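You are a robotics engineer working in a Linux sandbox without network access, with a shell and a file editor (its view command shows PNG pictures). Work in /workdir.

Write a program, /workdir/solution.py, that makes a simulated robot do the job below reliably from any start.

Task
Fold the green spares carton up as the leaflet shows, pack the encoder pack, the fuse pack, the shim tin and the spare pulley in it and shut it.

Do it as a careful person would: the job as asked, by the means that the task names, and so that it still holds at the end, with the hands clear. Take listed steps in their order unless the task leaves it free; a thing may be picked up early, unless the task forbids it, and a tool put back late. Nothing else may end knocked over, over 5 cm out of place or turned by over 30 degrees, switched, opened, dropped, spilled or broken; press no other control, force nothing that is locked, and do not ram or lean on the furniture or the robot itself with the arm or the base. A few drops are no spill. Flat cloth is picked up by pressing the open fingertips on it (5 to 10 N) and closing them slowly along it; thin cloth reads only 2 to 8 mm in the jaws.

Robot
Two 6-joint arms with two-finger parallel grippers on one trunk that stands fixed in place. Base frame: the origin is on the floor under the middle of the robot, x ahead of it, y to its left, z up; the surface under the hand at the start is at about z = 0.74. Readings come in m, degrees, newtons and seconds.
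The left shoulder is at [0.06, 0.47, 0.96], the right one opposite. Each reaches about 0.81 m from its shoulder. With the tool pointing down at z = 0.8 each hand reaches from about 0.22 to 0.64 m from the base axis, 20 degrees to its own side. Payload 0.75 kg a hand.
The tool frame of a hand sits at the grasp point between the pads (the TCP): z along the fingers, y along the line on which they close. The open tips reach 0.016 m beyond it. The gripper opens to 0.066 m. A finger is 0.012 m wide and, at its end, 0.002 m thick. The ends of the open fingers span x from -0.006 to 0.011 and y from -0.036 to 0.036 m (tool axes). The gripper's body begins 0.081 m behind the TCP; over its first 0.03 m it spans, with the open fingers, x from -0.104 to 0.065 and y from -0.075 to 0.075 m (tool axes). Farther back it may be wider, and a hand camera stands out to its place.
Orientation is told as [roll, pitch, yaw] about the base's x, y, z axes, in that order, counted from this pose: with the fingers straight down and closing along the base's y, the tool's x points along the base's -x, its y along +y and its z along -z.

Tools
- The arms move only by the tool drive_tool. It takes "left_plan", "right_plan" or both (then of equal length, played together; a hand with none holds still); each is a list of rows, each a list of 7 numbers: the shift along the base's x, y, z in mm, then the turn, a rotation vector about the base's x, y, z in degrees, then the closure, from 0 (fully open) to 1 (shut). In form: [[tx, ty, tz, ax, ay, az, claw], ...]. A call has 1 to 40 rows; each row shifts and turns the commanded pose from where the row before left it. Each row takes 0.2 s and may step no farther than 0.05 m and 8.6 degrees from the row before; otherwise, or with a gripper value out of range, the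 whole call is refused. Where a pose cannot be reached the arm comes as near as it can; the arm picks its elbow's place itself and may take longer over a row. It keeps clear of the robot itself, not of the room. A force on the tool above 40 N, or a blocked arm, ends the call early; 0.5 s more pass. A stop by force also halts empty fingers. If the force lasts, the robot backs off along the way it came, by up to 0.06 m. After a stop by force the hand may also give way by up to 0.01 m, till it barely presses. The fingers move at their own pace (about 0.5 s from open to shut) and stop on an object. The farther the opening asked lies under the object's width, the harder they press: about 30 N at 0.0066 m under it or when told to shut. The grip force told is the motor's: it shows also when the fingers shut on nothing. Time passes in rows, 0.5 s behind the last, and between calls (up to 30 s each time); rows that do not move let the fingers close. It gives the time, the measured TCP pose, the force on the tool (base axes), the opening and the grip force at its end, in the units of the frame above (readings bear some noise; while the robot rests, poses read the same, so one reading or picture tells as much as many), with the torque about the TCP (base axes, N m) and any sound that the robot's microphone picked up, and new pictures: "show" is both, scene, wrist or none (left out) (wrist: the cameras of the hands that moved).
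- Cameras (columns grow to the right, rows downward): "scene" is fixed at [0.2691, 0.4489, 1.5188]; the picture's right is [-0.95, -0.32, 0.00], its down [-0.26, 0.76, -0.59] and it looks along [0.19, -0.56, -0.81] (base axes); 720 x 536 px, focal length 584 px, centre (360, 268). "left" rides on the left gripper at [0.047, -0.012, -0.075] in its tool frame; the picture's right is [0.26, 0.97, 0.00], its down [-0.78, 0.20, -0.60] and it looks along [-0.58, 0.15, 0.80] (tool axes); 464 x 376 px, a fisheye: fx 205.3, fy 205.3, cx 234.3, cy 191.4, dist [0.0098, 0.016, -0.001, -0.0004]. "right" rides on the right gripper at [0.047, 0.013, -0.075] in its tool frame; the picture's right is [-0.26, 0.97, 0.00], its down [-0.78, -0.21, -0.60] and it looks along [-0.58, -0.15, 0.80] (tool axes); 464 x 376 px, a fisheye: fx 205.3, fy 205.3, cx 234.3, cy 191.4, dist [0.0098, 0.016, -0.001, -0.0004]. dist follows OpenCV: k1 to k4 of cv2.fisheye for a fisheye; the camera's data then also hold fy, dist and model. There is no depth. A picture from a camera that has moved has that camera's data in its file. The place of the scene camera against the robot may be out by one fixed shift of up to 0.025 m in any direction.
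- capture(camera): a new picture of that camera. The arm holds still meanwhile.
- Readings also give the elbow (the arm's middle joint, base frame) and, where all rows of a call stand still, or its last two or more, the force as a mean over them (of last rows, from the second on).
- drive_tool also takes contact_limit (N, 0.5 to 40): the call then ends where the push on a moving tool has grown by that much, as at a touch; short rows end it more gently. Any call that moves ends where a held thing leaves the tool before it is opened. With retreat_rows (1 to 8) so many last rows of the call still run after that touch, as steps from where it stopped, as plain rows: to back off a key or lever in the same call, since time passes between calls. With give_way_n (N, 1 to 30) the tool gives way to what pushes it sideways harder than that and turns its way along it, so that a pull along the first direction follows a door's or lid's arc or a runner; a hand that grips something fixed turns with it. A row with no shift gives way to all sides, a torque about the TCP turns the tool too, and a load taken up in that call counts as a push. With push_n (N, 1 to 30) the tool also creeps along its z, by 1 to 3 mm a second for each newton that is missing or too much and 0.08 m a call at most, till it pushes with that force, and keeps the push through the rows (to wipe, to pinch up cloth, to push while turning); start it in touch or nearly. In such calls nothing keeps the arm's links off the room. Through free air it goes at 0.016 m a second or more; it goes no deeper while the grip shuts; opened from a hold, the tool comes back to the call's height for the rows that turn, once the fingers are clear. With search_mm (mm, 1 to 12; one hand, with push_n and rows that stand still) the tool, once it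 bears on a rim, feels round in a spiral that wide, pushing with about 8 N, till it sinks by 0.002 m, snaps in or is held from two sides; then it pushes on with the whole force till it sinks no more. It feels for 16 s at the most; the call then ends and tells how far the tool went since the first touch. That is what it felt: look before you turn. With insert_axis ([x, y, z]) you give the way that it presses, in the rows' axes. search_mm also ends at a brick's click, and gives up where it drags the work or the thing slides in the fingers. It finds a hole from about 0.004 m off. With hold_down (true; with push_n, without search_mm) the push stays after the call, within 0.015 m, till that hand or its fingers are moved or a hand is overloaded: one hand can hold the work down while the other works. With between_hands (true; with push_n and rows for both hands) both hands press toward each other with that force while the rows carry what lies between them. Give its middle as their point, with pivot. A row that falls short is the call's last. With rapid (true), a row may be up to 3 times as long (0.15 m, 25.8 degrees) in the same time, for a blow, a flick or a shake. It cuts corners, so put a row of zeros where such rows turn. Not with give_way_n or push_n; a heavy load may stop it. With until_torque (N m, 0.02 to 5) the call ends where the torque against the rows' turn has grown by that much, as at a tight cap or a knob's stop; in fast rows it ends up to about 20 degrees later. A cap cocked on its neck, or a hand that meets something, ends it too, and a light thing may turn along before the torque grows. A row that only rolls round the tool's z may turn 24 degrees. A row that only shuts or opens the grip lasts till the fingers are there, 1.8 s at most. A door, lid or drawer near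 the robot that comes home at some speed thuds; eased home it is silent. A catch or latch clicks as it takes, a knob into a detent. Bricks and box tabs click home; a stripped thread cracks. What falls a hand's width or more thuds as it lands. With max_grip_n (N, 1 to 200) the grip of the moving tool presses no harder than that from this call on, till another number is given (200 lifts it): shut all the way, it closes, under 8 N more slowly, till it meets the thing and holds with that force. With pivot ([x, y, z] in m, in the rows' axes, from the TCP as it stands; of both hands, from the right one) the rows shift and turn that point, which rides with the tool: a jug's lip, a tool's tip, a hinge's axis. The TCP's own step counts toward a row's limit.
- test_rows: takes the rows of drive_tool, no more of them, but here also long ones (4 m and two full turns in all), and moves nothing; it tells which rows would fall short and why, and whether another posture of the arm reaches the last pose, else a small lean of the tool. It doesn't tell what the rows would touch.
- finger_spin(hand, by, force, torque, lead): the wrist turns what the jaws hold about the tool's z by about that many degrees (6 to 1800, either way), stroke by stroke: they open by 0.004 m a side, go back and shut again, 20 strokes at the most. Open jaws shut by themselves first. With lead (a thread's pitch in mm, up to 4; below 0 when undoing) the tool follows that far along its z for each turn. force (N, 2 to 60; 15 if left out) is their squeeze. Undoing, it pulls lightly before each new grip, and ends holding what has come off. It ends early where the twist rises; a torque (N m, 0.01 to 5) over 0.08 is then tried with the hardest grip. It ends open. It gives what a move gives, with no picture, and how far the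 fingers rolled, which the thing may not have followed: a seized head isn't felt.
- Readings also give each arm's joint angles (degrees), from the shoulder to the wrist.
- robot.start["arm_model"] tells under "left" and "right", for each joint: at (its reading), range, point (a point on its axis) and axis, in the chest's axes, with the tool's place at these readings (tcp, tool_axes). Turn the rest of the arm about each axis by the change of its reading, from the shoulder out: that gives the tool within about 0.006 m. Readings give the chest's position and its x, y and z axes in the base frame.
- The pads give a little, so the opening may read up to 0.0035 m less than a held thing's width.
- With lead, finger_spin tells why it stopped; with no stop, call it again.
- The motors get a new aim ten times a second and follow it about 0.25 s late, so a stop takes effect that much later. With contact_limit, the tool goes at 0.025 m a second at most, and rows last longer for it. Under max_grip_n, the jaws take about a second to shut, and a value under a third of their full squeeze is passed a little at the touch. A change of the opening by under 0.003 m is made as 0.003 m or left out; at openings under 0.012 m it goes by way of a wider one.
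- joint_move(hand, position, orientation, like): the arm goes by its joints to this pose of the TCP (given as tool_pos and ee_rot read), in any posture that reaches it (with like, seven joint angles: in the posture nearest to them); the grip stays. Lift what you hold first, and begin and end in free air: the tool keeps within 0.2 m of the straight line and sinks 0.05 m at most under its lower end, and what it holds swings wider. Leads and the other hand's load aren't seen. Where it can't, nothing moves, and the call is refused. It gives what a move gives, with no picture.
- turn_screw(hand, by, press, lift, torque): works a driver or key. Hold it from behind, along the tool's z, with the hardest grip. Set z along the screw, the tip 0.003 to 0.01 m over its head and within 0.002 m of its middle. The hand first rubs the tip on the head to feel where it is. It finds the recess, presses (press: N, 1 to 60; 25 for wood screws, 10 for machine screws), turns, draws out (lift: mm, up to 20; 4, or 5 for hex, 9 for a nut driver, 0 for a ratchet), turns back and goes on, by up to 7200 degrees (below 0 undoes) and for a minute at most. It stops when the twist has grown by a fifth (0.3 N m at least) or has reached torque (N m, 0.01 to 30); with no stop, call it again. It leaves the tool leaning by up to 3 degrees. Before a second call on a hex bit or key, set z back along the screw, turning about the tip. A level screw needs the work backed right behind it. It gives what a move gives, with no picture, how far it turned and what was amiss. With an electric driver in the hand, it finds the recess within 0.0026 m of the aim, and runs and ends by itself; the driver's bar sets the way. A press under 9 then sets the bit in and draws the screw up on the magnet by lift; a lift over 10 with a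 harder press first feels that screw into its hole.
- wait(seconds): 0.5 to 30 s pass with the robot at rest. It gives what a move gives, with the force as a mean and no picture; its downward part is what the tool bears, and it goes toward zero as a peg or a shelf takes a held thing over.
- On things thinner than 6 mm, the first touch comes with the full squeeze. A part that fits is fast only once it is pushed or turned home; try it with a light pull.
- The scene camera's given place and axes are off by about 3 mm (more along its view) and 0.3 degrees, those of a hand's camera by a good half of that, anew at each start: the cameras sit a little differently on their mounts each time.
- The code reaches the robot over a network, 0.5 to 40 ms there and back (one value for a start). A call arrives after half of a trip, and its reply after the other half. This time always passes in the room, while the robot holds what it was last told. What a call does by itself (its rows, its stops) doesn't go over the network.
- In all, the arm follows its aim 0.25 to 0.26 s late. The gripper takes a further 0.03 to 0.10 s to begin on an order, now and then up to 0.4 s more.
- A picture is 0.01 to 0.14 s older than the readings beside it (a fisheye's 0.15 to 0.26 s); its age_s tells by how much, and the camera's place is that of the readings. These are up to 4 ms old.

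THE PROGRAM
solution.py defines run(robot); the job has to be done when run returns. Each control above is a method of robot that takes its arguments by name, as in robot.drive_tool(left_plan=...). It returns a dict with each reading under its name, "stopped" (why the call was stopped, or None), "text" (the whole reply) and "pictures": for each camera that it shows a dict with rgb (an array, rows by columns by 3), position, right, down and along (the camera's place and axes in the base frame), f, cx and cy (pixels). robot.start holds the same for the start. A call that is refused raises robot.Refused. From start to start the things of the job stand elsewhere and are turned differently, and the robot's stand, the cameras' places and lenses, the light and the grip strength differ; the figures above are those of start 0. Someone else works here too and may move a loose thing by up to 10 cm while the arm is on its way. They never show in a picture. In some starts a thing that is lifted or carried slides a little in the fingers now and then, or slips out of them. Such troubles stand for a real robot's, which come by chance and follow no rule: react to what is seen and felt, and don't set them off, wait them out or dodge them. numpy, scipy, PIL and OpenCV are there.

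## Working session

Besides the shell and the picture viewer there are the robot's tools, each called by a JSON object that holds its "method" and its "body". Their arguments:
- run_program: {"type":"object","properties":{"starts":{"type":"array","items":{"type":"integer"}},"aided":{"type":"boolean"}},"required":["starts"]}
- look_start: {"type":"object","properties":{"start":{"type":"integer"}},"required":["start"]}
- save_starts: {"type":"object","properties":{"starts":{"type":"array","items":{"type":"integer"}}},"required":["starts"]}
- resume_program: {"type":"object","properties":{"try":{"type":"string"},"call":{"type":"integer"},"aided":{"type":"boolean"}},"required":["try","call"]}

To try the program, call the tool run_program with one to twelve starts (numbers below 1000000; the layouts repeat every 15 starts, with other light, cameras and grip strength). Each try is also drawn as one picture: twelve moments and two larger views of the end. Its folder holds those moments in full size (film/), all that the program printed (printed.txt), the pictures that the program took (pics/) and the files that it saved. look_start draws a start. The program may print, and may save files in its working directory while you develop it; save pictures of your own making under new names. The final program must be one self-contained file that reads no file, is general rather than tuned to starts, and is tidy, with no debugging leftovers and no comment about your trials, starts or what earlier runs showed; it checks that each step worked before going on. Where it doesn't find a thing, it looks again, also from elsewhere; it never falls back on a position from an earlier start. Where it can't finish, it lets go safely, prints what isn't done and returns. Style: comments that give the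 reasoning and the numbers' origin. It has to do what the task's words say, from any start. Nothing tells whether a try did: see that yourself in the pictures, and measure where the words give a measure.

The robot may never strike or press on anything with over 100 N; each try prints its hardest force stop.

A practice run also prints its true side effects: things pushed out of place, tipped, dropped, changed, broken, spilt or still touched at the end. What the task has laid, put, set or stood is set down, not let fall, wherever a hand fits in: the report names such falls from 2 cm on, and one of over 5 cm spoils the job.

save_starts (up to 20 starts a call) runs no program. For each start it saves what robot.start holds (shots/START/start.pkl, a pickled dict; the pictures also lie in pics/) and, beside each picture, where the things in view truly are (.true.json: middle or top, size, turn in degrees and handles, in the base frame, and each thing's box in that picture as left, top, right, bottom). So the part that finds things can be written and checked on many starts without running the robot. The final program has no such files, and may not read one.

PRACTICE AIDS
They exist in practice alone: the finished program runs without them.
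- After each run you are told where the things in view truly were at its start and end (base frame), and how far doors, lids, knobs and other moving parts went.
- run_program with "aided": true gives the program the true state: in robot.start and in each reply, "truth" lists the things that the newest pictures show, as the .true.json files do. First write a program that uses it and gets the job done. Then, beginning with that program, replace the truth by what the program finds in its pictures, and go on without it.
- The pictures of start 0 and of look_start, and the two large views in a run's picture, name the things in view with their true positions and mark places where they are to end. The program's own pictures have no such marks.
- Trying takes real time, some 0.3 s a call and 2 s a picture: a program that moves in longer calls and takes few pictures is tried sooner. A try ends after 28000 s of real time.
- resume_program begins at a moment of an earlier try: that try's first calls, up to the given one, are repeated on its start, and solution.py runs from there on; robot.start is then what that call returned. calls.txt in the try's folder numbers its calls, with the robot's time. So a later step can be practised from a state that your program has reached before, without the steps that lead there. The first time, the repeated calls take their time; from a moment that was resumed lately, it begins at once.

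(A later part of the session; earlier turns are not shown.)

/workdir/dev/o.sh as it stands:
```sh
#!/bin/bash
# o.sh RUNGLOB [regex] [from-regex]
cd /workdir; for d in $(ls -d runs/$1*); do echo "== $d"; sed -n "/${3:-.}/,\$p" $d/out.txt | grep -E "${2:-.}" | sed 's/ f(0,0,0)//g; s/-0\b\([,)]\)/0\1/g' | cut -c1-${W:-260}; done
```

{"method": "run_program", "body": {"starts": [6,12,13,1], "aided": true}}

```text
start 6: the program ran to its end; ended at 235 s after 134 calls; force stops 0; side effects: kit box is still touched; kit box right side is still touched; picture: runs/048_start6/film.png
truly, at the start (base frame, m): green spares carton middle [0.389, 0.121, 0.741], turned -88.0 degrees; encoder pack middle [0.413, 0.32, 0.749], turned -14.0 degrees; green spares carton inside top [0.391, 0.121, 0.743], turned -88.0 degrees; fuse pack middle [0.472, -0.077, 0.749], turned 106.0 degrees; shim tin middle [0.308, -0.143, 0.749], turned 119.0 degrees; spare pulley middle [0.489, 0.302, 0.748], turned 88.0 degrees; green spares carton right front ear middle [0.307, 0.005, 0.741], turned to -0.0 degrees (shut 90.0, open 0.0); green spares carton right side middle [0.392, 0.008, 0.741], turned to 0.0 degrees (shut 90.0, open 0.0); green spares carton wall top middle [0.281, 0.117, 0.741], turned to -0.0 degrees (shut 90.0, open 0.0); green spares carton inner wall middle [0.256, 0.117, 0.741], turned to 0.0 degrees (shut 90.0, open 0.0); green spares carton front wall middle [0.306, 0.118, 0.741], turned to -0.0 degrees (shut 90.0, open 0.0); green spares carton right back ear middle [0.475, 0.01, 0.741], turned to 0.0 degrees (shut 90.0, open 0.0); green spares carton left front ear middle [0.3, 0.231, 0.741], turned to -0.0 degrees (shut 90.0, open 0.0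); green spares carton left side middle [0.386, 0.234, 0.741], turned to 0.0 degrees (shut 90.0, open 0.0); green spares carton back wall middle [0.472, 0.123, 0.741], turned to -0.0 degrees (shut 90.0, open 0.0); scrap tray middle [0.505, -0.22, 0.754], turned -90.0 degrees
truly, at the end (base frame, m): green spares carton middle [0.4, 0.029, 0.741], turned -92.0 degrees; encoder pack middle [0.413, 0.32, 0.749], turned -14.0 degrees; green spares carton inside top [0.402, 0.029, 0.743], turned -92.0 degrees; shim tin middle [0.285, -0.235, 0.749], turned 118.0 degrees; spare pulley middle [0.489, 0.302, 0.748], turned 88.0 degrees; green spares carton right side middle [0.397, -0.066, 0.763], turned to 82.7 degrees (shut 90.0, open 0.0); green spares carton left front ear middle [0.329, 0.099, 0.762], turned to 55.0 degrees (shut 90.0, open 0.0); green spares carton back wall middle [0.484, 0.026, 0.741], turned to 0.0 degrees (shut 90.0, open 0.0); green spares carton right back ear middle [0.472, -0.085, 0.761], turned to -45.2 degrees (shut 90.0, open 0.0); green spares carton front wall middle [0.317, 0.031, 0.742], turned to 0.0 degrees (shut 90.0, open 0.0); green spares carton wall top middle [0.292, 0.032, 0.742], turned to 0.0 degrees (shut 90.0, open 0.0); green spares carton inner wall middle [0.268, 0.033, 0.742], turned to 0.0 degrees (shut 90.0, open 0.0); green spares carton right front ear middle [0.319, -0.082, 0.76], turned to -44.0 degrees (shut 90.0, open 0.0); green spares carton left side middle [0.403, 0.119, 0.763], turned to 92.0 degrees (shut 90.0, open 0.0); green spares carton lid middle [0.561, 0.024, 0.742], turned to -0.0 degrees (shut 90.0, open 0.0); green spares carton right lid wing middle [0.561, -0.079, 0.742], turned to 0.0 degrees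 (shut 90.0, open 0.0)
truly, parts that move: green spares carton right front ear turns from 90 (shut) to 0 (open) degrees: -0 at the start, -78.9 to 0.1 on the way, -44 at the end; green spares carton right side turns from 90 (shut) to 0 (open) degrees: 0 at the start, 0 to 161 on the way, 82.7 at the end; green spares carton wall top turns from 90 (shut) to 0 (open) degrees: -0 at the start, -0 to -0 on the way, 0 at the end; green spares carton inner wall turns from 90 (shut) to 0 (open) degrees: 0 at the start, 0 to 0 on the way, 0 at the end; green spares carton front wall turns from 90 (shut) to 0 (open) degrees: -0 at the start, -0 to 2.2 on the way, 0 at the end; green spares carton right back ear turns from 90 (shut) to 0 (open) degrees: 0 at the start, -78.9 to 0.1 on the way, -45.2 at the end; green spares carton left front ear turns from 90 (shut) to 0 (open) degrees: -0 at the start, -78.9 to 94.3 on the way, 55 at the end; green spares carton left side turns from 90 (shut) to 0 (open) degrees: 0 at the start, 0 to 161.1 on the way, 92 at the end

start 12: the program ran to its end; ended at 138 s after 90 calls; force stops 0; side effects: kit box left side is still touched; picture: runs/048_start12/film.png
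truly, at the start (base frame, m): green spares carton middle [0.402, 0.104, 0.741], turned -69.0 degrees; encoder pack middle [0.38, 0.312, 0.749], turned -115.0 degrees; green spares carton inside top [0.404, 0.105, 0.743], turned -69.0 degrees; fuse pack middle [0.536, -0.042, 0.749], turned -166.0 degrees; shim tin middle [0.34, -0.104, 0.749], turned 12.0 degrees; spare pulley middle [0.304, 0.338, 0.748], turned -174.0 degrees; green spares carton right front ear middle [0.363, -0.032, 0.741], turned to -0.0 degrees (shut 90.0, open 0.0); green spares carton inner wall middle [0.279, 0.057, 0.741], turned to -0.0 degrees (shut 90.0, open 0.0); green spares carton wall top middle [0.302, 0.066, 0.741], turned to -0.0 degrees (shut 90.0, open 0.0); green spares carton front wall middle [0.325, 0.074, 0.741], turned to -0.0 degrees (shut 90.0, open 0.0); green spares carton right side middle [0.443, -0.001, 0.741], turned to 0.0 degrees (shut 90.0, open 0.0); green spares carton left front ear middle [0.282, 0.179, 0.741], turned to -0.0 degrees (shut 90.0, open 0.0); green spares carton left side middle [0.362, 0.21, 0.741], turned to 0.0 degrees (shut 90.0, open 0.0); green spares carton left back ear middle [0.439, 0.239, 0.741], turned to 0.0 degrees (shut 90.0, open 0.0); green spares carton right back ear middle [0.52, 0.029, 0.741], turned to 0.0 degrees (shut 90.0, open 0.0); green spares carton back wall middle [0.48, 0.134, 0.741], turned to -0.0 degrees (shut 90.0, open 0.0)
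truly, at the end (base frame, m): green spares carton middle [0.411, 0.031, 0.742], turned -89.0 degrees; encoder pack middle [0.38, 0.312, 0.749], turned -115.0 degrees; green spares carton inside top [0.412, 0.031, 0.743], turned -89.0 degrees; fuse pack middle [0.446, -0.222, 0.749], turned 178.0 degrees; shim tin middle [0.339, -0.224, 0.749], turned 12.0 degrees; spare pulley middle [0.304, 0.338, 0.748], turned -174.0 degrees; green spares carton left side middle [0.409, 0.144, 0.741], turned to 0.2 degrees (shut 90.0, open 0.0); green spares carton left back ear middle [0.491, 0.145, 0.742], turned to 0.1 degrees (shut 90.0, open 0.0); green spares carton left front ear middle [0.324, 0.142, 0.742], turned to 0.1 degrees (shut 90.0, open 0.0); green spares carton right side middle [0.413, -0.082, 0.742], turned to 0.8 degrees (shut 90.0, open 0.0); green spares carton front wall middle [0.327, 0.029, 0.742], turned to 0.4 degrees (shut 90.0, open 0.0); green spares carton back wall middle [0.494, 0.032, 0.742], turned to 0.2 degrees (shut 90.0, open 0.0); green spares carton right front ear middle [0.327, -0.084, 0.742], turned to -0.2 degrees (shut 90.0, open 0.0); green spares carton wall top middle [0.303, 0.029, 0.742], turned to -0.0 degrees (shut 90.0, open 0.0); green spares carton right back ear middle [0.495, -0.081, 0.742], turned to -0.1 degrees (shut 90.0, open 0.0); green spares carton left lid wing middle [0.573, 0.136, 0.742], turned to 1.3 degrees (shut 90.0, open 0.0)
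truly, parts that move: green spares carton right front ear turns from 90 (shut) to 0 (open) degrees: -0 at the start, -0.2 to -0 on the way, -0.2 at the end; green spares carton inner wall turns from 90 (shut) to 0 (open) degrees: -0 at the start, -0 to -0 on the way, -0 at the end; green spares carton wall top turns from 90 (shut) to 0 (open) degrees: -0 at the start, -0 to -0 on the way, -0 at the end; green spares carton front wall turns from 90 (shut) to 0 (open) degrees: -0 at the start, -0 to 0.4 on the way, 0.4 at the end; green spares carton right side turns from 90 (shut) to 0 (open) degrees: 0 at the start, 0 to 0.8 on the way, 0.8 at the end; green spares carton left front ear turns from 90 (shut) to 0 (open) degrees: -0 at the start, -0 to 0.1 on the way, 0.1 at the end; green spares carton left side turns from 90 (shut) to 0 (open) degrees: 0 at the start, 0 to 0.2 on the way, 0.2 at the end; green spares carton left back ear turns from 90 (shut) to 0 (open) degrees: 0 at the start, 0 to 0.1 on the way, 0.1 at the end

start 13: the program ran to its end; ended at 556 s after 323 calls; force stops 0; side effects: kit box back is still touched; kit box lid is still touched; kit box flap is still touched; picture: runs/048_start13/film.png
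truly, at the start (base frame, m): green spares carton middle [0.401, -0.005, 0.741], turned -90.0 degrees; encoder pack middle [0.282, 0.165, 0.749], turned -58.0 degrees; green spares carton inside top [0.403, -0.005, 0.743], turned -90.0 degrees; fuse pack middle [0.343, -0.231, 0.749], turned -85.0 degrees; shim tin middle [0.512, -0.162, 0.749], turned 178.0 degrees; spare pulley middle [0.508, 0.212, 0.748], turned -80.0 degrees; green spares carton left front ear middle [0.315, 0.108, 0.741], turned to -0.0 degrees (shut 90.0, open 0.0); green spares carton left side middle [0.4, 0.109, 0.741], turned to 0.0 degrees (shut 90.0, open 0.0); green spares carton front wall middle [0.318, -0.005, 0.741], turned to -0.0 degrees (shut 90.0, open 0.0); green spares carton wall top middle [0.293, -0.005, 0.741], turned to -0.0 degrees (shut 90.0, open 0.0); green spares carton inner wall middle [0.269, -0.005, 0.741], turned to 0.0 degrees (shut 90.0, open 0.0); green spares carton left back ear middle [0.483, 0.109, 0.741], turned to 0.0 degrees (shut 90.0, open 0.0); green spares carton right front ear middle [0.316, -0.118, 0.741], turned to -0.0 degrees (shut 90.0, open 0.0); green spares carton right side middle [0.402, -0.118, 0.741], turned to 0.0 degrees (shut 90.0, open 0.0); yellow tray middle [0.405, 0.32, 0.752], turned -180.0 degrees; green spares carton back wall middle [0.484, -0.004, 0.741], turned to -0.0 degrees (shut 90.0, open 0.0)
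truly, at the end (base frame, m): green spares carton middle [0.301, -0.006, 0.758], turned -91.0 degrees; encoder pack middle [0.266, 0.253, 0.749], turned -1.0 degrees; green spares carton inside top [0.303, -0.006, 0.759], turned -91.0 degrees; fuse pack middle [0.347, -0.248, 0.749], turned 1.0 degrees; shim tin middle [0.375, -0.329, 0.749], turned 178.0 degrees; spare pulley middle [0.541, 0.251, 0.748], turned -80.0 degrees; green spares carton lid middle [0.461, -0.008, 0.741], turned to 9.4 degrees (shut 90.0, open 0.0); green spares carton back wall middle [0.383, -0.007, 0.745], turned to -0.8 degrees (shut 90.0, open 0.0); green spares carton lid flap middle [0.532, -0.009, 0.75], turned to 27.8 degrees (shut 90.0, open 0.0); green spares carton right lid wing middle [0.462, -0.111, 0.742], turned to 0.1 degrees (shut 90.0, open 0.0); green spares carton left back ear middle [0.367, 0.06, 0.769], turned to 79.2 degrees (shut 90.0, open 0.0); green spares carton left lid wing middle [0.465, 0.094, 0.742], turned to 1.3 degrees (shut 90.0, open 0.0); green spares carton right side middle [0.303, -0.098, 0.779], turned to 89.2 degrees (shut 90.0, open 0.0); green spares carton left side middle [0.305, 0.085, 0.779], turned to 91.1 degrees (shut 90.0, open 0.0); green spares carton inner wall middle [0.25, -0.005, 0.788], turned to 90.1 degrees (shut 90.0, open 0.0); green spares carton wall top middle [0.249, -0.005, 0.809], turned to 88.9 degrees (shut 90.0, open 0.0)
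truly, parts that move: green spares carton left front ear turns from 90 (shut) to 0 (open) degrees: -0 at the start, -78.9 to 136.2 on the way, 89.6 at the end; green spares carton left side turns from 90 (shut) to 0 (open) degrees: 0 at the start, 0 to 161.1 on the way, 91.1 at the end; green spares carton front wall turns from 90 (shut) to 0 (open) degrees: -0 at the start, -0 to 90.7 on the way, 89.3 at the end; green spares carton wall top turns from 90 (shut) to 0 (open) degrees: -0 at the start, -0 to 98.4 on the way, 88.9 at the end; green spares carton inner wall turns from 90 (shut) to 0 (open) degrees: 0 at the start, 0 to 108.3 on the way, 90.1 at the end; green spares carton left back ear turns from 90 (shut) to 0 (open) degrees: 0 at the start, -78.9 to 141.7 on the way, 79.2 at the end; green spares carton right front ear turns from 90 (shut) to 0 (open) degrees: -0 at the start, -78.9 to 141.9 on the way, 89.5 at the end; green spares carton right side turns from 90 (shut) to 0 (open) degrees: 0 at the start, 0 to 161.2 on the way, 89.2 at the end

start 1: the program ran to its end; ended at 150 s after 92 calls; force stops 1, the hardest at 40 N; side effects: kit box is still touched; kit box right side is still touched; picture: runs/048_start1/film.png
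truly, at the start (base frame, m): green spares carton middle [0.362, 0.058, 0.741], turned -95.0 degrees; encoder pack middle [0.614, 0.195, 0.749], turned 67.0 degrees; green spares carton inside top [0.363, 0.057, 0.743], turned -95.0 degrees; fuse pack middle [0.483, -0.164, 0.749], turned -27.0 degrees; shim tin middle [0.281, -0.13, 0.749], turned 125.0 degrees; spare pulley middle [0.265, 0.32, 0.748], turned 142.0 degrees; green spares carton right side middle [0.352, -0.055, 0.741], turned to 0.0 degrees (shut 90.0, open 0.0); green spares carton right front ear middle [0.267, -0.048, 0.741], turned to -0.0 degrees (shut 90.0, open 0.0); green spares carton right back ear middle [0.435, -0.062, 0.741], turned to 0.0 degrees (shut 90.0, open 0.0); green spares carton left side middle [0.371, 0.17, 0.741], turned to 0.0 degrees (shut 90.0, open 0.0); green spares carton front wall middle [0.279, 0.064, 0.741], turned to -0.0 degrees (shut 90.0, open 0.0); green spares carton back wall middle [0.445, 0.051, 0.741], turned to -0.0 degrees (shut 90.0, open 0.0); green spares carton left front ear middle [0.286, 0.177, 0.741], turned to -0.0 degrees (shut 90.0, open 0.0); green spares carton wall top middle [0.254, 0.066, 0.741], turned to -0.0 degrees (shut 90.0, open 0.0); green spares carton right lid wing middle [0.517, -0.058, 0.741], turned to 0.0 degrees (shut 90.0, open 0.0); green spares carton left back ear middle [0.453, 0.163, 0.741], turned to 0.0 degrees (shut 90.0, open 0.0)
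truly, at the end (base frame, m): green spares carton middle [0.388, 0.008, 0.741], turned -90.0 degrees; encoder pack middle [0.588, 0.253, 0.749], turned 0.0 degrees; green spares carton inside top [0.39, 0.008, 0.743], turned -90.0 degrees; fuse pack middle [0.387, -0.25, 0.749], turned -1.0 degrees; shim tin middle [0.279, -0.249, 0.749], turned 125.0 degrees; spare pulley middle [0.265, 0.32, 0.748], turned 142.0 degrees; green spares carton right side middle [0.388, -0.063, 0.749], turned to 159.5 degrees (shut 90.0, open 0.0); green spares carton right back ear middle [0.452, -0.072, 0.771], turned to -76.6 degrees (shut 90.0, open 0.0); green spares carton right front ear middle [0.323, -0.073, 0.774], turned to -76.7 degrees (shut 90.0, open 0.0); green spares carton front wall middle [0.305, 0.008, 0.742], turned to 0.5 degrees (shut 90.0, open 0.0); green spares carton back wall middle [0.471, 0.008, 0.741], turned to 0.0 degrees (shut 90.0, open 0.0); green spares carton left side middle [0.388, 0.12, 0.747], turned to 15.0 degrees (shut 90.0, open 0.0); green spares carton wall top middle [0.28, 0.008, 0.742], turned to -0.0 degrees (shut 90.0, open 0.0); green spares carton left front ear middle [0.303, 0.12, 0.747], turned to 0.1 degrees (shut 90.0, open 0.0); green spares carton left back ear middle [0.471, 0.12, 0.747], turned to 0.1 degrees (shut 90.0, open 0.0); green spares carton inner wall middle [0.255, 0.008, 0.742], turned to -0.0 degrees (shut 90.0, open 0.0)
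truly, parts that move: green spares carton right side turns from 90 (shut) to 0 (open) degrees: 0 at the start, 0 to 161.4 on the way, 159.5 at the end; green spares carton right front ear turns from 90 (shut) to 0 (open) degrees: -0 at the start, -78.9 to 0.1 on the way, -76.7 at the end; green spares carton right back ear turns from 90 (shut) to 0 (open) degrees: 0 at the start, -78.9 to 0.1 on the way, -76.6 at the end; green spares carton left side turns from 90 (shut) to 0 (open) degrees: 0 at the start, 0 to 39.8 on the way, 15 at the end; green spares carton front wall turns from 90 (shut) to 0 (open) degrees: -0 at the start, -0 to 2.1 on the way, 0.5 at the end; green spares carton back wall turns from 90 (shut) to 0 (open) degrees: -0 at the start, -0.1 to 11.4 on the way, 0 at the end; green spares carton left front ear turns from 90 (shut) to 0 (open) degrees: -0 at the start, -0 to 0.1 on the way, 0.1 at the end; green spares carton wall top turns from 90 (shut) to 0 (open) degrees: -0 at the start, -0 to -0 on the way, -0 at the end
```

```bash
cd /workdir; W=170 dev/o.sh 048_start13 '>>|FAIL|STOP|MARK|heard|NEAR|END' 'MARK out' | cut -c1-175; W=200 dev/o.sh 048_start13 . 'MARK bear2'
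```

```text
== runs/048_start13
MARK out call 63 t 103.5
   >> #11 hold:1188 l m0.90 fix(-3.4,-1.9,-3.3,1.4,-0.5,-1.3) true (387,1,0) est (1.6,-1.8,-0.1)  
   >> #12 prise_up:1291 r m0.85 fix(-2.6,-2.9,1.2,1.5,2.6,-0.5) true (387,1,0) est (0.9,-7.2,-1.7)  
   >> #13 prise_up:1293 r m0.90 fix(-1.9,-12.2,1.0,-1.9,1.7,-2.8) true (387,1,0) est (0.8,-6.7,-1.5)  
   >> #14 fold_side:1341 r m0.90 fix(-3.6,-5.4,1.1,0.7,2.9,-0.8) true (388,2,0) est (3.1,-8.5,-2.0)  ls=15 rs=112 fw=1 llw=2
   >> #15 dwell true (390,6,2) est None  ls=15 rs=161 rfe=-79 rbe=-79 llw=2
   >> #16 fold_side:1348 r m0.90 fix(-2.4,-5.6,-0.1,0.9,2.7,-1.4) true (386,2,1) est (5.2,-8.1,-1.9)  ls=15 rs=96 rfe=-45 rbe=-45 llw=2
MARK side1 call 103 t 182.2
   >> #17 hold:1188 r m0.83 fix(-0.9,-7.0,-2.5,-1.1,2.1,-1.5) true (385,2,1) est (3.3,-4.0,-0.7)  ls=15 rs=96 rfe=-45 rbe=-45 llw=2
   >> #18 fold_side:1331 l m0.85 fix(-3.3,-2.6,-2.4,0.8,0.0,-1.5) true (386,3,1) est (4.0,-2.7,0.3)  ls=15~11 rs=96 rfe=-45 rbe=-45 llw=2
   >> #19 fold_side:1341 l m0.94 fix(-3.3,-2.5,-3.4,1.1,-0.4,-1.2) true (386,3,1) est (5.6,-1.0,0.2)  ls=116 rs=96 rfe=-45 rbe=-45 llw=2
   >> #20 dwell true (387,1,0) est None  ls=161 rs=96 lfe=-79 rfe=-45 lbe=-79 rbe=-45 llw=2
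   >> #21 fold_side:1348 l m0.94 fix(-1.4,-2.1,-4.4,0.9,-0.1,-0.7) true (384,4,1) est (4.9,-1.2,0.1)  ls=96 rs=96 lfe=-45 rfe=-45 lbe=-45 rbe=-45 llw=2
MARK side2 call 129 t 226.1
   >> #22 hold:1188 r m0.79 fix(-0.4,-4.7,-2.1,-1.0,2.5,-1.0) true (383,5,1) est (2.4,-3.5,-1.5)  ls=96 rs=96 lfe=-45 rfe=-45 lbe=-45 rbe=-45 llw=2
   >> #23 sweep_ear:1360 l m0.87 fix(-0.7,-1.8,-1.6,0.8,-1.2,-0.9) true (383,5,1) est (-1.3,-3.4,-0.2)  ls=96 rs=83~96 lfe=-45~-32 rfe=-45 lbe=-45 rbe=-45 llw=2
   >> #24 dwell true (383,5,1) est None  ls=89 rs=83 lfe=134 rfe=-45 lbe=-45 rbe=-45 llw=2
   >> #25 fold_front_ear:1385 l m0.63 fix(-1.7,-2.2,-1.0,1.2,-1.5,-1.0) true (383,5,1) est (-2.1,-2.1,-0.3)  ls=89 rs=83~96 lfe=79 rfe=-45 lbe=-45 rbe=-45 llw=2
MARK ear1 call 149 t 261.5
   >> #26 hold:1188 l m0.82 fix(-3.2,-2.0,-4.1,1.1,-0.6,-1.1) true (383,5,1) est (0.9,-1.5,-0.5)  ls=89 rs=83~96 lfe=79 rfe=-44 lbe=-45 rbe=-45 llw=1
   >> #27 sweep_ear:1360 r m0.67 fix(0.1,-5.4,0.0,-2.3,0.7,-1.7) true (384,4,1) est (-3.8,0.3,-0.5)  ls=83~89 rs=83~95 lfe=79 rfe=-44~-49 lbe=-45 rbe=-45 llw=1
[287] sweep_ear:1364 R(-17,61,14) e(3.2,1.8,0.4) f(1,1,0) F(-4,6,2) w27/0 L(26,-40,5) e(-0.9,-0.8,-0.1) f(-1,-1,-14) F(1,4,11) w66/0 !!NEAR {'hands': 7}
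[288] sweep_ear:1364 R(-18,61,14) e(3.1,1.3,0.2) f(1,1,0) F(-4,6,2) w27/0 L(26,-40,5) e(-0.9,-0.8,-0.1) f(0,0,-14) F(-4,-2,13) w66/0 !!NEAR {'hands': 7}
   >> #28 dwell true (383,5,1) est None  ls=82 rs=89 lfe=79 rfe=139 lbe=-45 rbe=-45 llw=1
   >> #29 fold_front_ear:1385 r m0.77 fix(-0.3,-5.7,-1.2,-2.5,0.5,-1.7) true (383,5,1) est (-5.0,0.1,-0.1)  ls=82~89 rs=89 lfe=79 rfe=82 lbe=-45 rbe=-45 llw=1
MARK ear2 call 170 t 302.6
[309] raise_front_wall:1403 L(-37,-93,62) e(-1.8,-0.6,-1.5) F(-2,-4,2) w33/0 !!NEAR {'hands': 7}
   >> #30 raise_front_wall:1403 l m0.83 fix(-2.5,-1.0,-0.6,1.5,-1.1,-0.9) true (383,5,1) est (-3.5,-1.5,-0.7)  ls=82 rs=89 lfe=79 rfe=82 lbe=-45 rbe=-45 llw=1
[313] raise_front_wall:1404 R(-141,102,22) e(-0.8,1.9,-3.5) F(-3,4,5) w66/0 !!NEAR {'r-platform': 2}
   >> #31 raise_front_wall:1404 r m0.93 fix(-3.7,4.2,6.1,2.1,2.4,0.3) true (383,5,1) est (-3.3,-2.1,-0.4)  ls=82 rs=89 lfe=79 rfe=82 lbe=-45 rbe=-45 llw=1
[314] raise_front_wall:1405 R(-140,99,9) e(-0.2,0.6,-2.8) F(1,-1,3) w66/0 L(-35,-93,55) e(0.4,-0.1,1.3) F(-5,-6,2) w33/0 !!NEAR {'r-platform': 7}
[315] raise_front_wall:1405 R(-140,99,12) e(0.1,1.3,-0.4) F(2,-1,-7) w66/0 !!NEAR {'r-platform': 7}
[321] raise_front_wall:1408 R(-138,76,3) e(1.6,3.8,-0.7) F(-3,6,3) w66/0 !!NEAR {'r-platform': 7}
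   >> #32 raise_front_wall:1412 r m0.90 fix(-1.8,-0.8,6.1,2.0,2.4,-0.0) true (383,5,1) est (-1.5,-7.6,-0.7)  ls=87~83 rs=89 lfe=79 rfe=82 lbe=-45 rbe=-45 fw=9 wt=2 iw=1 l
[334] raise_front_wall:1418 R(-108,73,51) e(2.7,1.0,0.1) f(3,0,2) F(-2,1,-7) w66/0 !!NEAR {'r-platform': 6}
   >> #33 dwell true (382,6,0) est None  ls=84 rs=86 lfe=89 rfe=89 lbe=-45 rbe=-45 fw=87 wt=4 iw=2 llw=1
   >> #34 raise_front_wall:1423 r m0.87 fix(-1.9,-2.4,5.8,1.8,2.7,-0.2) true (382,6,0) est (1.7,-8.9,-1.0)  ls=84 rs=86 lfe=82 rfe=84~79 lbe=-45 rbe=-45 fw=49 wt=1 iw=1 l
MARK front call 198 t 350.2
   >> #35 square_sides:1442 r m0.94 fix(-1.8,-3.0,1.8,1.3,3.3,-0.4) true (382,6,0) est (3.3,-6.6,-1.2)  ls=84 rs=86 lfe=82 rfe=84~79 lbe=-45 rbe=-45 fw=49 wt=1 iw=1 llw=1
   >> #36 square_sides:1442 l m0.95 fix(0.2,-6.9,-2.9,0.8,0.3,-2.7) true (382,6,0) est (3.2,-6.3,-0.9)  ls=84 rs=86 lfe=82 rfe=84 lbe=-45 rbe=-45 fw=49 wt=1 iw=1 llw=1
MARK square call 210 t 368.8
   >> #37 hold:1188 l m0.74 fix(-1.7,-3.8,-2.3,1.6,-0.3,-1.2) true (384,6,0) est (2.3,-2.7,0.1)  ls=92 rs=92 lfe=88~82 rfe=88 lbe=-45 rbe=-45 fw=48 wt=1 iw=1 llw=1
   >> #38 roll_inner_wall:1468 r m0.85 fix(0.6,-4.3,2.2,-1.3,0.5,-1.8) true (386,4,0) est (-3.9,5.1,0.3)  ls=92 rs=92 lfe=88~82 rfe=88 lbe=-45 rbe=-45 fw=48 wt=1 iw=1 llw
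MARK hooked call 228 t 390.9
[395] roll_inner_wall:1473 R(-42,57,7) e(0.0,0.0,0.0) F(-2,5,0) w38/1 L(65,-20,7) e(0.0,0.0,0.0) F(-4,-3,2) w66/0 STOP stopped in row 1 (right hand): the held thing left 
MARK rolled call 236 t 399.9
   >> #39 press_tabs_home:1488 l m0.89 fix(-1.6,-0.6,-2.0,1.0,-0.7,-0.9) true (386,6,0) est (0.1,-0.9,0.1)  ls=92 rs=92 lfe=90 rfe=90 lbe=-45 rbe=-45 fw=90 wt=72 iw=108 l
[412] press_tabs_home:1491 R(-62,50,7) e(-1.8,-2.3,2.1) F(1,-2,-2) w20/0 heard: click, click 
   >> #40 press_tabs_home:1498 r m0.80 fix(0.3,-4.1,1.6,-0.5,1.1,-1.4) true (386,5,0) est (-3.2,5.9,0.8)  ls=92 rs=92 lfe=90 rfe=90 lbe=-45 rbe=-45 fw=89 wt=90 iw=89 llw=
MARK locked call 247 t 417.5
   >> #41 hold:1188 l m0.78 fix(-3.0,0.1,-1.6,1.3,-0.3,-1.1) true (386,5,0) est (0.4,0.7,0.1)  ls=92 rs=92 lfe=90 rfe=90 lbe=-45 rbe=-45 fw=89 wt=90 iw=89 llw=1
   >> #42 sweep_ear:1360 r m0.90 fix(1.4,-3.3,-0.7,-1.8,2.7,-1.6) true (378,7,3) est (2.7,3.0,-0.8)  ls=92 rs=92 lfe=90 rfe=90 lbe=-45 rbe=-45 fw=89 wt=90 iw=89 llw=1
   >> #43 dwell true (377,8,3) est None  ls=92 rs=92 lfe=90 rfe=90 lbe=-45 rbe=143 fw=89 wt=90 iw=89 llw=1
   >> #44 fold_back_ear:1518 r m0.87 fix(0.9,-2.4,-1.3,-2.5,2.0,-1.1) true (377,8,3) est (0.8,2.0,-0.3)  ls=92 rs=92 lfe=90 rfe=90 lbe=-45 rbe=83 fw=89 wt=90 iw=89 llw=1
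MARK bear1 call 266 t 453.0
   >> #45 hold:1188 r m0.80 fix(-0.5,-1.0,0.7,-1.3,2.5,-0.6) true (377,8,3) est (1.7,-1.7,-1.4)  ls=92 rs=92 lfe=90 rfe=90 lbe=-45 rbe=83 fw=89 wt=90 iw=89 llw=1
   >> #46 sweep_ear:1360 l m0.79 fix(0.7,0.3,-4.1,0.4,0.0,-0.5) true (371,4,0) est (2.7,-2.7,0.6) tilt 1 ls=92 rs=92 lfe=90 rfe=90 lbe=-45 rbe=54~84 fw=89 wt=90 iw=89 llw
   >> #47 dwell true (370,3,0) est None  ls=92 rs=92 lfe=90 rfe=90 lbe=136 rbe=52 fw=89 wt=90 iw=89 llw=1
   >> #48 fold_back_ear:1518 l m0.78 fix(0.1,-1.4,-2.8,0.9,-0.7,-0.9) true (370,3,0) est (1.1,-2.2,0.2)  ls=92 rs=92 lfe=90 rfe=90 lbe=79 rbe=52~84 fw=89 wt=90 iw=89 llw=
MARK bear2 call 289 t 493.6
   >> #49 grip_front:1526 r m0.83 fix(1.2,-4.5,-1.0,-1.8,1.7,-1.3) true (369,3,0) est (-0.5,2.6,-0.1)  ls=92 rs=92 lfe=90 rfe=90 lbe=79 rbe=66~84 fw=89 wt=90 iw=89 llw=1
MARK in call 298 t 511.6
   >> #50 float_lid:1559 l m0.90 fix(-3.1,-1.5,-5.0,1.7,0.2,-1.4) true (300,-3,-1) est (1.1,1.7,-0.2) tilt 1 ls=92 rs=92 lfe=90 rfe=90 lbe=79 rbe=66~84 fw=89 wt=90 iw=90 
   >> #51 dwell true (300,-6,0) est None tilt 5 ls=91 rs=89 lfe=90 rfe=90 lbe=79 rbe=66 fw=90 wt=90 iw=90 l=29 llw=1 lf=2
   >> #52 float_lid:1572 l m0.87 fix(-1.8,-0.3,-2.1,1.6,1.8,-1.3) true (300,-7,0) est (2.5,4.4,-1.1) tilt 3 ls=91 rs=89 lfe=90 rfe=90 lbe=79 rbe=66~84 fw=90~86 wt=90 iw=9
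MARK float call 312 t 535.8
   >> #53 pin_lid:1585 r m0.78 fix(-2.0,2.6,3.5,-1.8,-0.0,-1.2) true (296,-8,-1) est (6.6,5.1,-0.3)  ls=91 rs=89 lfe=90 rfe=90 lbe=79 rbe=68~85 fw=89~86 wt=89 iw=90 bw=-0
FAIL the holding fingers do not rest on the card 1177
END t=556 calls=323 pics=54 real=626 cpu=17 from 15:54:23
== runs/048_start13
MARK bear2 call 289 t 493.6
[495] let_go:1201 R(1,-32,16) e(-1.7,-0.7,-3.3) F(5,5,-6) w66/0 
[497] let_go:1202 R(1,-41,88) e(-1.2,0.1,-2.5) F(5,5,-5) w66/0 
[500] work_from:1211 L(0,150,131) e(0.4,-0.5,1.0) F(8,-4,-1) w66/0 R(0,-150,130) e(-0.2,-0.3,-0.5) F(7,5,-3) w66/0 
[504] grip_front:1526 R(-58,-11,65) e(0.4,-0.2,0.9) F(-3,-5,2) w36/0 
   >> #49 grip_front:1526 r m0.83 fix(1.2,-4.5,-1.0,-1.8,1.7,-1.3) true (369,3,0) est (-0.5,2.6,-0.1)  ls=92 rs=92 lfe=90 rfe=90 lbe=79 rbe=66~84 fw=89 wt=90 iw=89 llw=1
[505] grip_front:1527 R(-59,-8,53) e(-0.9,-0.3,-0.6) F(-4,-7,3) w36/0 
[508] grip_front:1528 R(-57,0,17) e(1.1,-0.4,2.4) F(-4,-7,7) w8/33 
[511] carry:1540 R(-130,-7,17) e(0.8,-1.0,-0.3) f(0,0,-4) F(0,0,11) w8/33 
MARK in call 298 t 511.6
[514] float_lid:1559 L(241,102,27) e(0.1,0.6,0.6) F(-9,4,3) w66/0 
   >> #50 float_lid:1559 l m0.90 fix(-3.1,-1.5,-5.0,1.7,0.2,-1.4) true (300,-3,-1) est (1.1,1.7,-0.2) tilt 1 ls=92 rs=92 lfe=90 rfe=90 lbe=79 rbe=66~84 fw=89 wt=90 iw=90 llw=1
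[515] float_lid:1560 L(242,96,11) e(1.3,0.1,0.6) F(-13,4,3) w66/0 
[516] float_lid:1562 R(-62,-1,36) e(0.4,-0.1,-1.2) F(4,9,-4) w8/33 
[518] float_lid:1563 L(241,56,6) e(0.0,-0.1,1.8) F(-12,7,5) w66/0 
[519] float_lid:1564 R(-64,-6,17) e(-1.8,-4.7,-0.2) f(0,0,-8) F(-4,-9,12) w8/34 right hand out of reach, approached as far as the arm can: row 2 (row 2: the arm 
[522] lift_lid:1549 L(228,57,68) e(0.6,0.9,-4.1) f(-1,0,1) F(15,-8,-6) w66/0 
[522] lift_lid:1550 L(213,58,99) e(1.7,1.1,-3.2) f(-1,0,1) F(15,-7,-5) w66/0 R(-64,-5,17) e(-1.8,-4.0,-0.1) f(0,0,-8) F(-5,-9,11) w8/33 
[523] lift_lid:1550 L(212,58,100) e(0.8,0.9,-1.9) f(-3,2,3) F(14,-7,-6) w66/0 R(-64,-5,17) e(-1.6,-4.0,-0.1) f(1,-1,-8) F(-4,-3,12) w8/33 
   >> #51 dwell true (300,-6,0) est None tilt 5 ls=91 rs=89 lfe=90 rfe=90 lbe=79 rbe=66 fw=90 wt=90 iw=90 l=29 llw=1 lf=2
[534] lift_lid:1552 L(238,59,51) e(2.5,2.7,1.4) F(-13,6,2) w66/0 
   >> #52 float_lid:1572 l m0.87 fix(-1.8,-0.3,-2.1,1.6,1.8,-1.3) true (300,-7,0) est (2.5,4.4,-1.1) tilt 3 ls=91 rs=89 lfe=90 rfe=90 lbe=79 rbe=66~84 fw=90~86 wt=90 iw=90 bw=-0~21 l=17~0 llw=1 lf=2
MARK float call 312 t 535.8
[538] let_go:1201 R(-64,-3,29) e(0.7,0.8,2.7) F(2,2,-5) w30/0 
[540] let_go:1202 R(-64,-13,93) e(0.6,0.8,3.1) F(3,9,-4) w30/0 
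[541] fold_tuck:1620 L(246,55,5) e(-0.0,-0.8,1.8) F(-13,7,3) w66/0 
[548] pin_lid:1585 R(128,6,71) e(0.9,0.6,4.8) F(0,1,3) w66/0 
   >> #53 pin_lid:1585 r m0.78 fix(-2.0,2.6,3.5,-1.8,-0.0,-1.2) true (296,-8,-1) est (6.6,5.1,-0.3)  ls=91 rs=89 lfe=90 rfe=90 lbe=79 rbe=68~85 fw=89~86 wt=89 iw=90 bw=-0~13 l=13~0 llw=1 lf=1
[550] pin_lid:1586 R(133,6,21) e(-0.8,0.9,5.0) F(-7,-7,7) w66/0 
[551] press_down:1168 R(135,7,20) e(-0.1,2.3,7.6) F(-7,-7,10) w66/0 
[552] press_down:1168 R(136,8,18) e(0.7,2.7,5.8) F(-3,-4,10) w66/0 
[554] press_down:1168 R(136,8,18) e(0.8,2.8,5.7) F(0,0,12) w66/0 
[555] press_down:1169 R(137,7,13) e(2.1,2.1,10.4) f(0,0,-6) F(-12,-13,24) w65/0 
[556] press_down:1173 R(136,6,13) e(-0.8,-1.2,-0.7) f(0,0,-18) F(3,4,21) w66/0 
FAIL the holding fingers do not rest on the card 1177
END t=556 calls=323 pics=54 real=626 cpu=17 from 15:54:23
```

```bash
cd /workdir; W=210 dev/o.sh 048_start12 . 'MARK out'; W=210 dev/o.sh 048_start6 . 'MARK side2'; W=200 dev/o.sh 048_start1/ 'fold_side|FAIL' 'MARK out' | tail -12; grep -o 'out of reach.*' runs/048_start13/calls.txt | head -3
```

```text
== runs/048_start12
MARK out call 75 t 113.4
[117] work_from:1211 R(0,150,131) e(-0.1,0.1,0.7) F(7,-5,-3) w66/0 L(0,-150,129) e(0.5,0.4,-0.7) F(9,4,-2) w66/0 
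[121] hold:1188 L(1,-106,34) e(1.1,-1.8,-0.9) F(-4,-5,3) w66/0 
   >> #15 hold:1188 l m0.91 fix(0.5,-0.3,2.7,-0.8,-2.1,-2.3) true (409,30,1) est (3.5,0.9,0.8)  
[122] press_down:1168 L(1,-104,14) e(1.4,-0.5,2.1) F(-3,-3,3) w66/0 
[123] press_down:1168 L(1,-104,12) e(0.5,0.5,0.3) F(-4,-3,2) w66/0 
[124] press_down:1169 L(-1,-103,6) e(-0.6,0.7,2.6) f(0,0,-6) F(-5,-7,17) w66/0 
[126] press_down:1173 L(-1,-103,6) e(0.0,-0.0,0.2) f(0,0,-14) F(5,4,10) w66/0 
[128] prise_up:1291 R(-4,148,22) e(-4.2,1.8,-0.2) F(-6,4,4) w66/0 
   >> #16 prise_up:1291 r m0.85 fix(4.9,0.6,0.9,0.9,0.4,3.7) true (410,29,1) est (4.0,-1.1,1.2)  
[130] prise_up:1293 R(1,145,23) e(0.9,-1.2,0.6) F(-7,7,1) w66/0 
   >> #17 prise_up:1293 r m0.91 fix(6.2,-5.6,1.3,-1.4,1.3,2.8) true (410,29,1) est (3.9,-0.8,1.3)  
[131] prise_up:1295 R(0,143,7) e(0.1,-0.4,-0.1) F(-7,7,2) w66/0 
[132] prise_up:1296 R(2,141,2) e(1.7,2.2,2.5) f(0,0,-1) F(-11,8,7) w66/0 
[134] prise_up:1308 R(1,134,2) e(0.7,-1.7,1.7) f(1,-7,-2) F(-10,17,7) w66/0 
[138] prise_up:1309 R(-12,93,110) e(-12.3,-16.1,2.5) f(1,-7,-2) F(-9,10,-1) w66/0 
FAIL the fingertip has lost the edge of the blank 1311
END t=138 calls=90 pics=18 real=137 cpu=6 from 15:54:23
== runs/048_start6
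MARK side2 call 115 t 200.8
[203] let_go:1201 R(1,-13,12) e(-1.5,-0.1,-2.9) F(7,6,-6) w66/0 
[204] let_go:1202 R(2,-22,41) e(-0.7,1.2,-3.7) F(9,8,-6) w66/0 
[206] hold:1188 R(21,-40,36) e(-0.8,-0.4,0.5) F(-7,-5,3) w66/0 
   >> #19 hold:1188 r m0.90 fix(-0.6,0.3,-6.3,-1.9,-3.5,2.5) true (388,32,4) est (4.2,-1.0,-0.2)  ls=95 rs=96 lfe=-45 rfe=-45 lbe=-45 rbe=-45 llw=1
[207] press_down:1168 R(22,-40,11) e(-0.2,0.1,-0.5) F(-6,-5,4) w66/0 
[208] press_down:1169 R(21,-40,5) e(-1.4,-0.5,2.3) f(0,0,-6) F(-2,-4,13) w66/0 
[209] press_down:1173 R(21,-41,5) e(0.0,-0.0,-0.0) f(0,0,-14) F(4,4,12) w66/0 
[212] sweep_ear:1360 L(-88,111,65) e(0.2,-0.2,1.6) F(2,-1,2) w48/0 
   >> #20 sweep_ear:1360 l m0.90 fix(0.1,-1.6,1.0,-0.9,-1.2,-0.4) true (388,32,4) est (3.0,1.9,0.0)  ls=95 rs=87~96 lfe=-45~-34 rfe=-45 lbe=-45 rbe=-45 llw=1
[213] sweep_ear:1361 L(-93,105,55) e(0.1,0.1,-0.2) F(-4,6,1) w48/0 
[215] sweep_ear:1362 L(-94,106,16) e(-1.0,1.0,0.6) F(1,-1,3) w48/0 
[220] sweep_ear:1363 L(-38,49,13) e(-7.9,-2.2,-0.5) f(1,1,0) F(-9,8,2) w28/2 
[221] sweep_ear:1364 L(-31,53,14) e(-12.6,-5.9,0.4) f(1,1,0) F(-11,9,3) w28/3 R(26,-47,5) e(4.2,-3.9,0.1) f(-1,-1,-14) F(4,5,14) w66/1 
[222] sweep_ear:1364 L(-29,52,14) e(-13.3,-4.5,0.2) f(4,0,-2) F(-15,12,7) w28/4 R(26,-49,5) e(4.8,-5.1,-0.3) f(-2,0,-14) F(2,-1,14) w66/1 !!NEAR {'hands': 6}
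   >> #21 dwell true (400,29,-2) est None  ls=93 rs=83 lfe=94 rfe=-44 lbe=-45 rbe=-45 llw=1
[234] sweep_ear:1366 L(-66,47,13) e(0.9,0.5,0.4) F(5,-9,-4) w27/0 
[235] sweep_ear:1367 L(-68,47,72) e(-0.7,0.6,0.8) F(0,0,-6) w27/0 
   >> #22 fold_front_ear:1385 l m0.68 fix(-4.2,-0.6,0.8,-1.1,-0.9,0.4) true (400,29,-2) est (-0.5,5.0,1.7)  ls=92 rs=83~96 lfe=55 rfe=-44 lbe=-45 rbe=-45 llw=1
FAIL the left front ear stands at 55 degrees only 1260
END t=235 calls=134 pics=23 real=253 cpu=9 from 15:54:23
== runs/048_start1/calls.txt
== runs/048_start1/film
== runs/048_start1/film.png
== runs/048_start1/log.pkl
== runs/048_start1/mark_aside.pkl
== runs/048_start1/mark_out.pkl
== runs/048_start1/out.txt
== runs/048_start1/pics
== runs/048_start1/printed.txt
== runs/048_start1/solution.pysed: can't read runs/048_start1/calls.txt/out.txt: Not a directory
sed: can't read runs/048_start1/film/out.txt: No such file or directory
sed: can't read runs/048_start1/film.png/out.txt: Not a directory
sed: can't read runs/048_start1/log.pkl/out.txt: Not a directory
sed: can't read runs/048_start1/mark_aside.pkl/out.txt: Not a directory
sed: can't read runs/048_start1/mark_out.pkl/out.txt: Not a directory
sed: can't read runs/048_start1/out.txt/out.txt: Not a directory
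sed: can't read runs/048_start1/pics/out.txt: No such file or directory
sed: can't read runs/048_start1/printed.txt/out.txt: Not a directory
sed: can't read runs/048_start1/solution.py/out.txt: Not a directory
```

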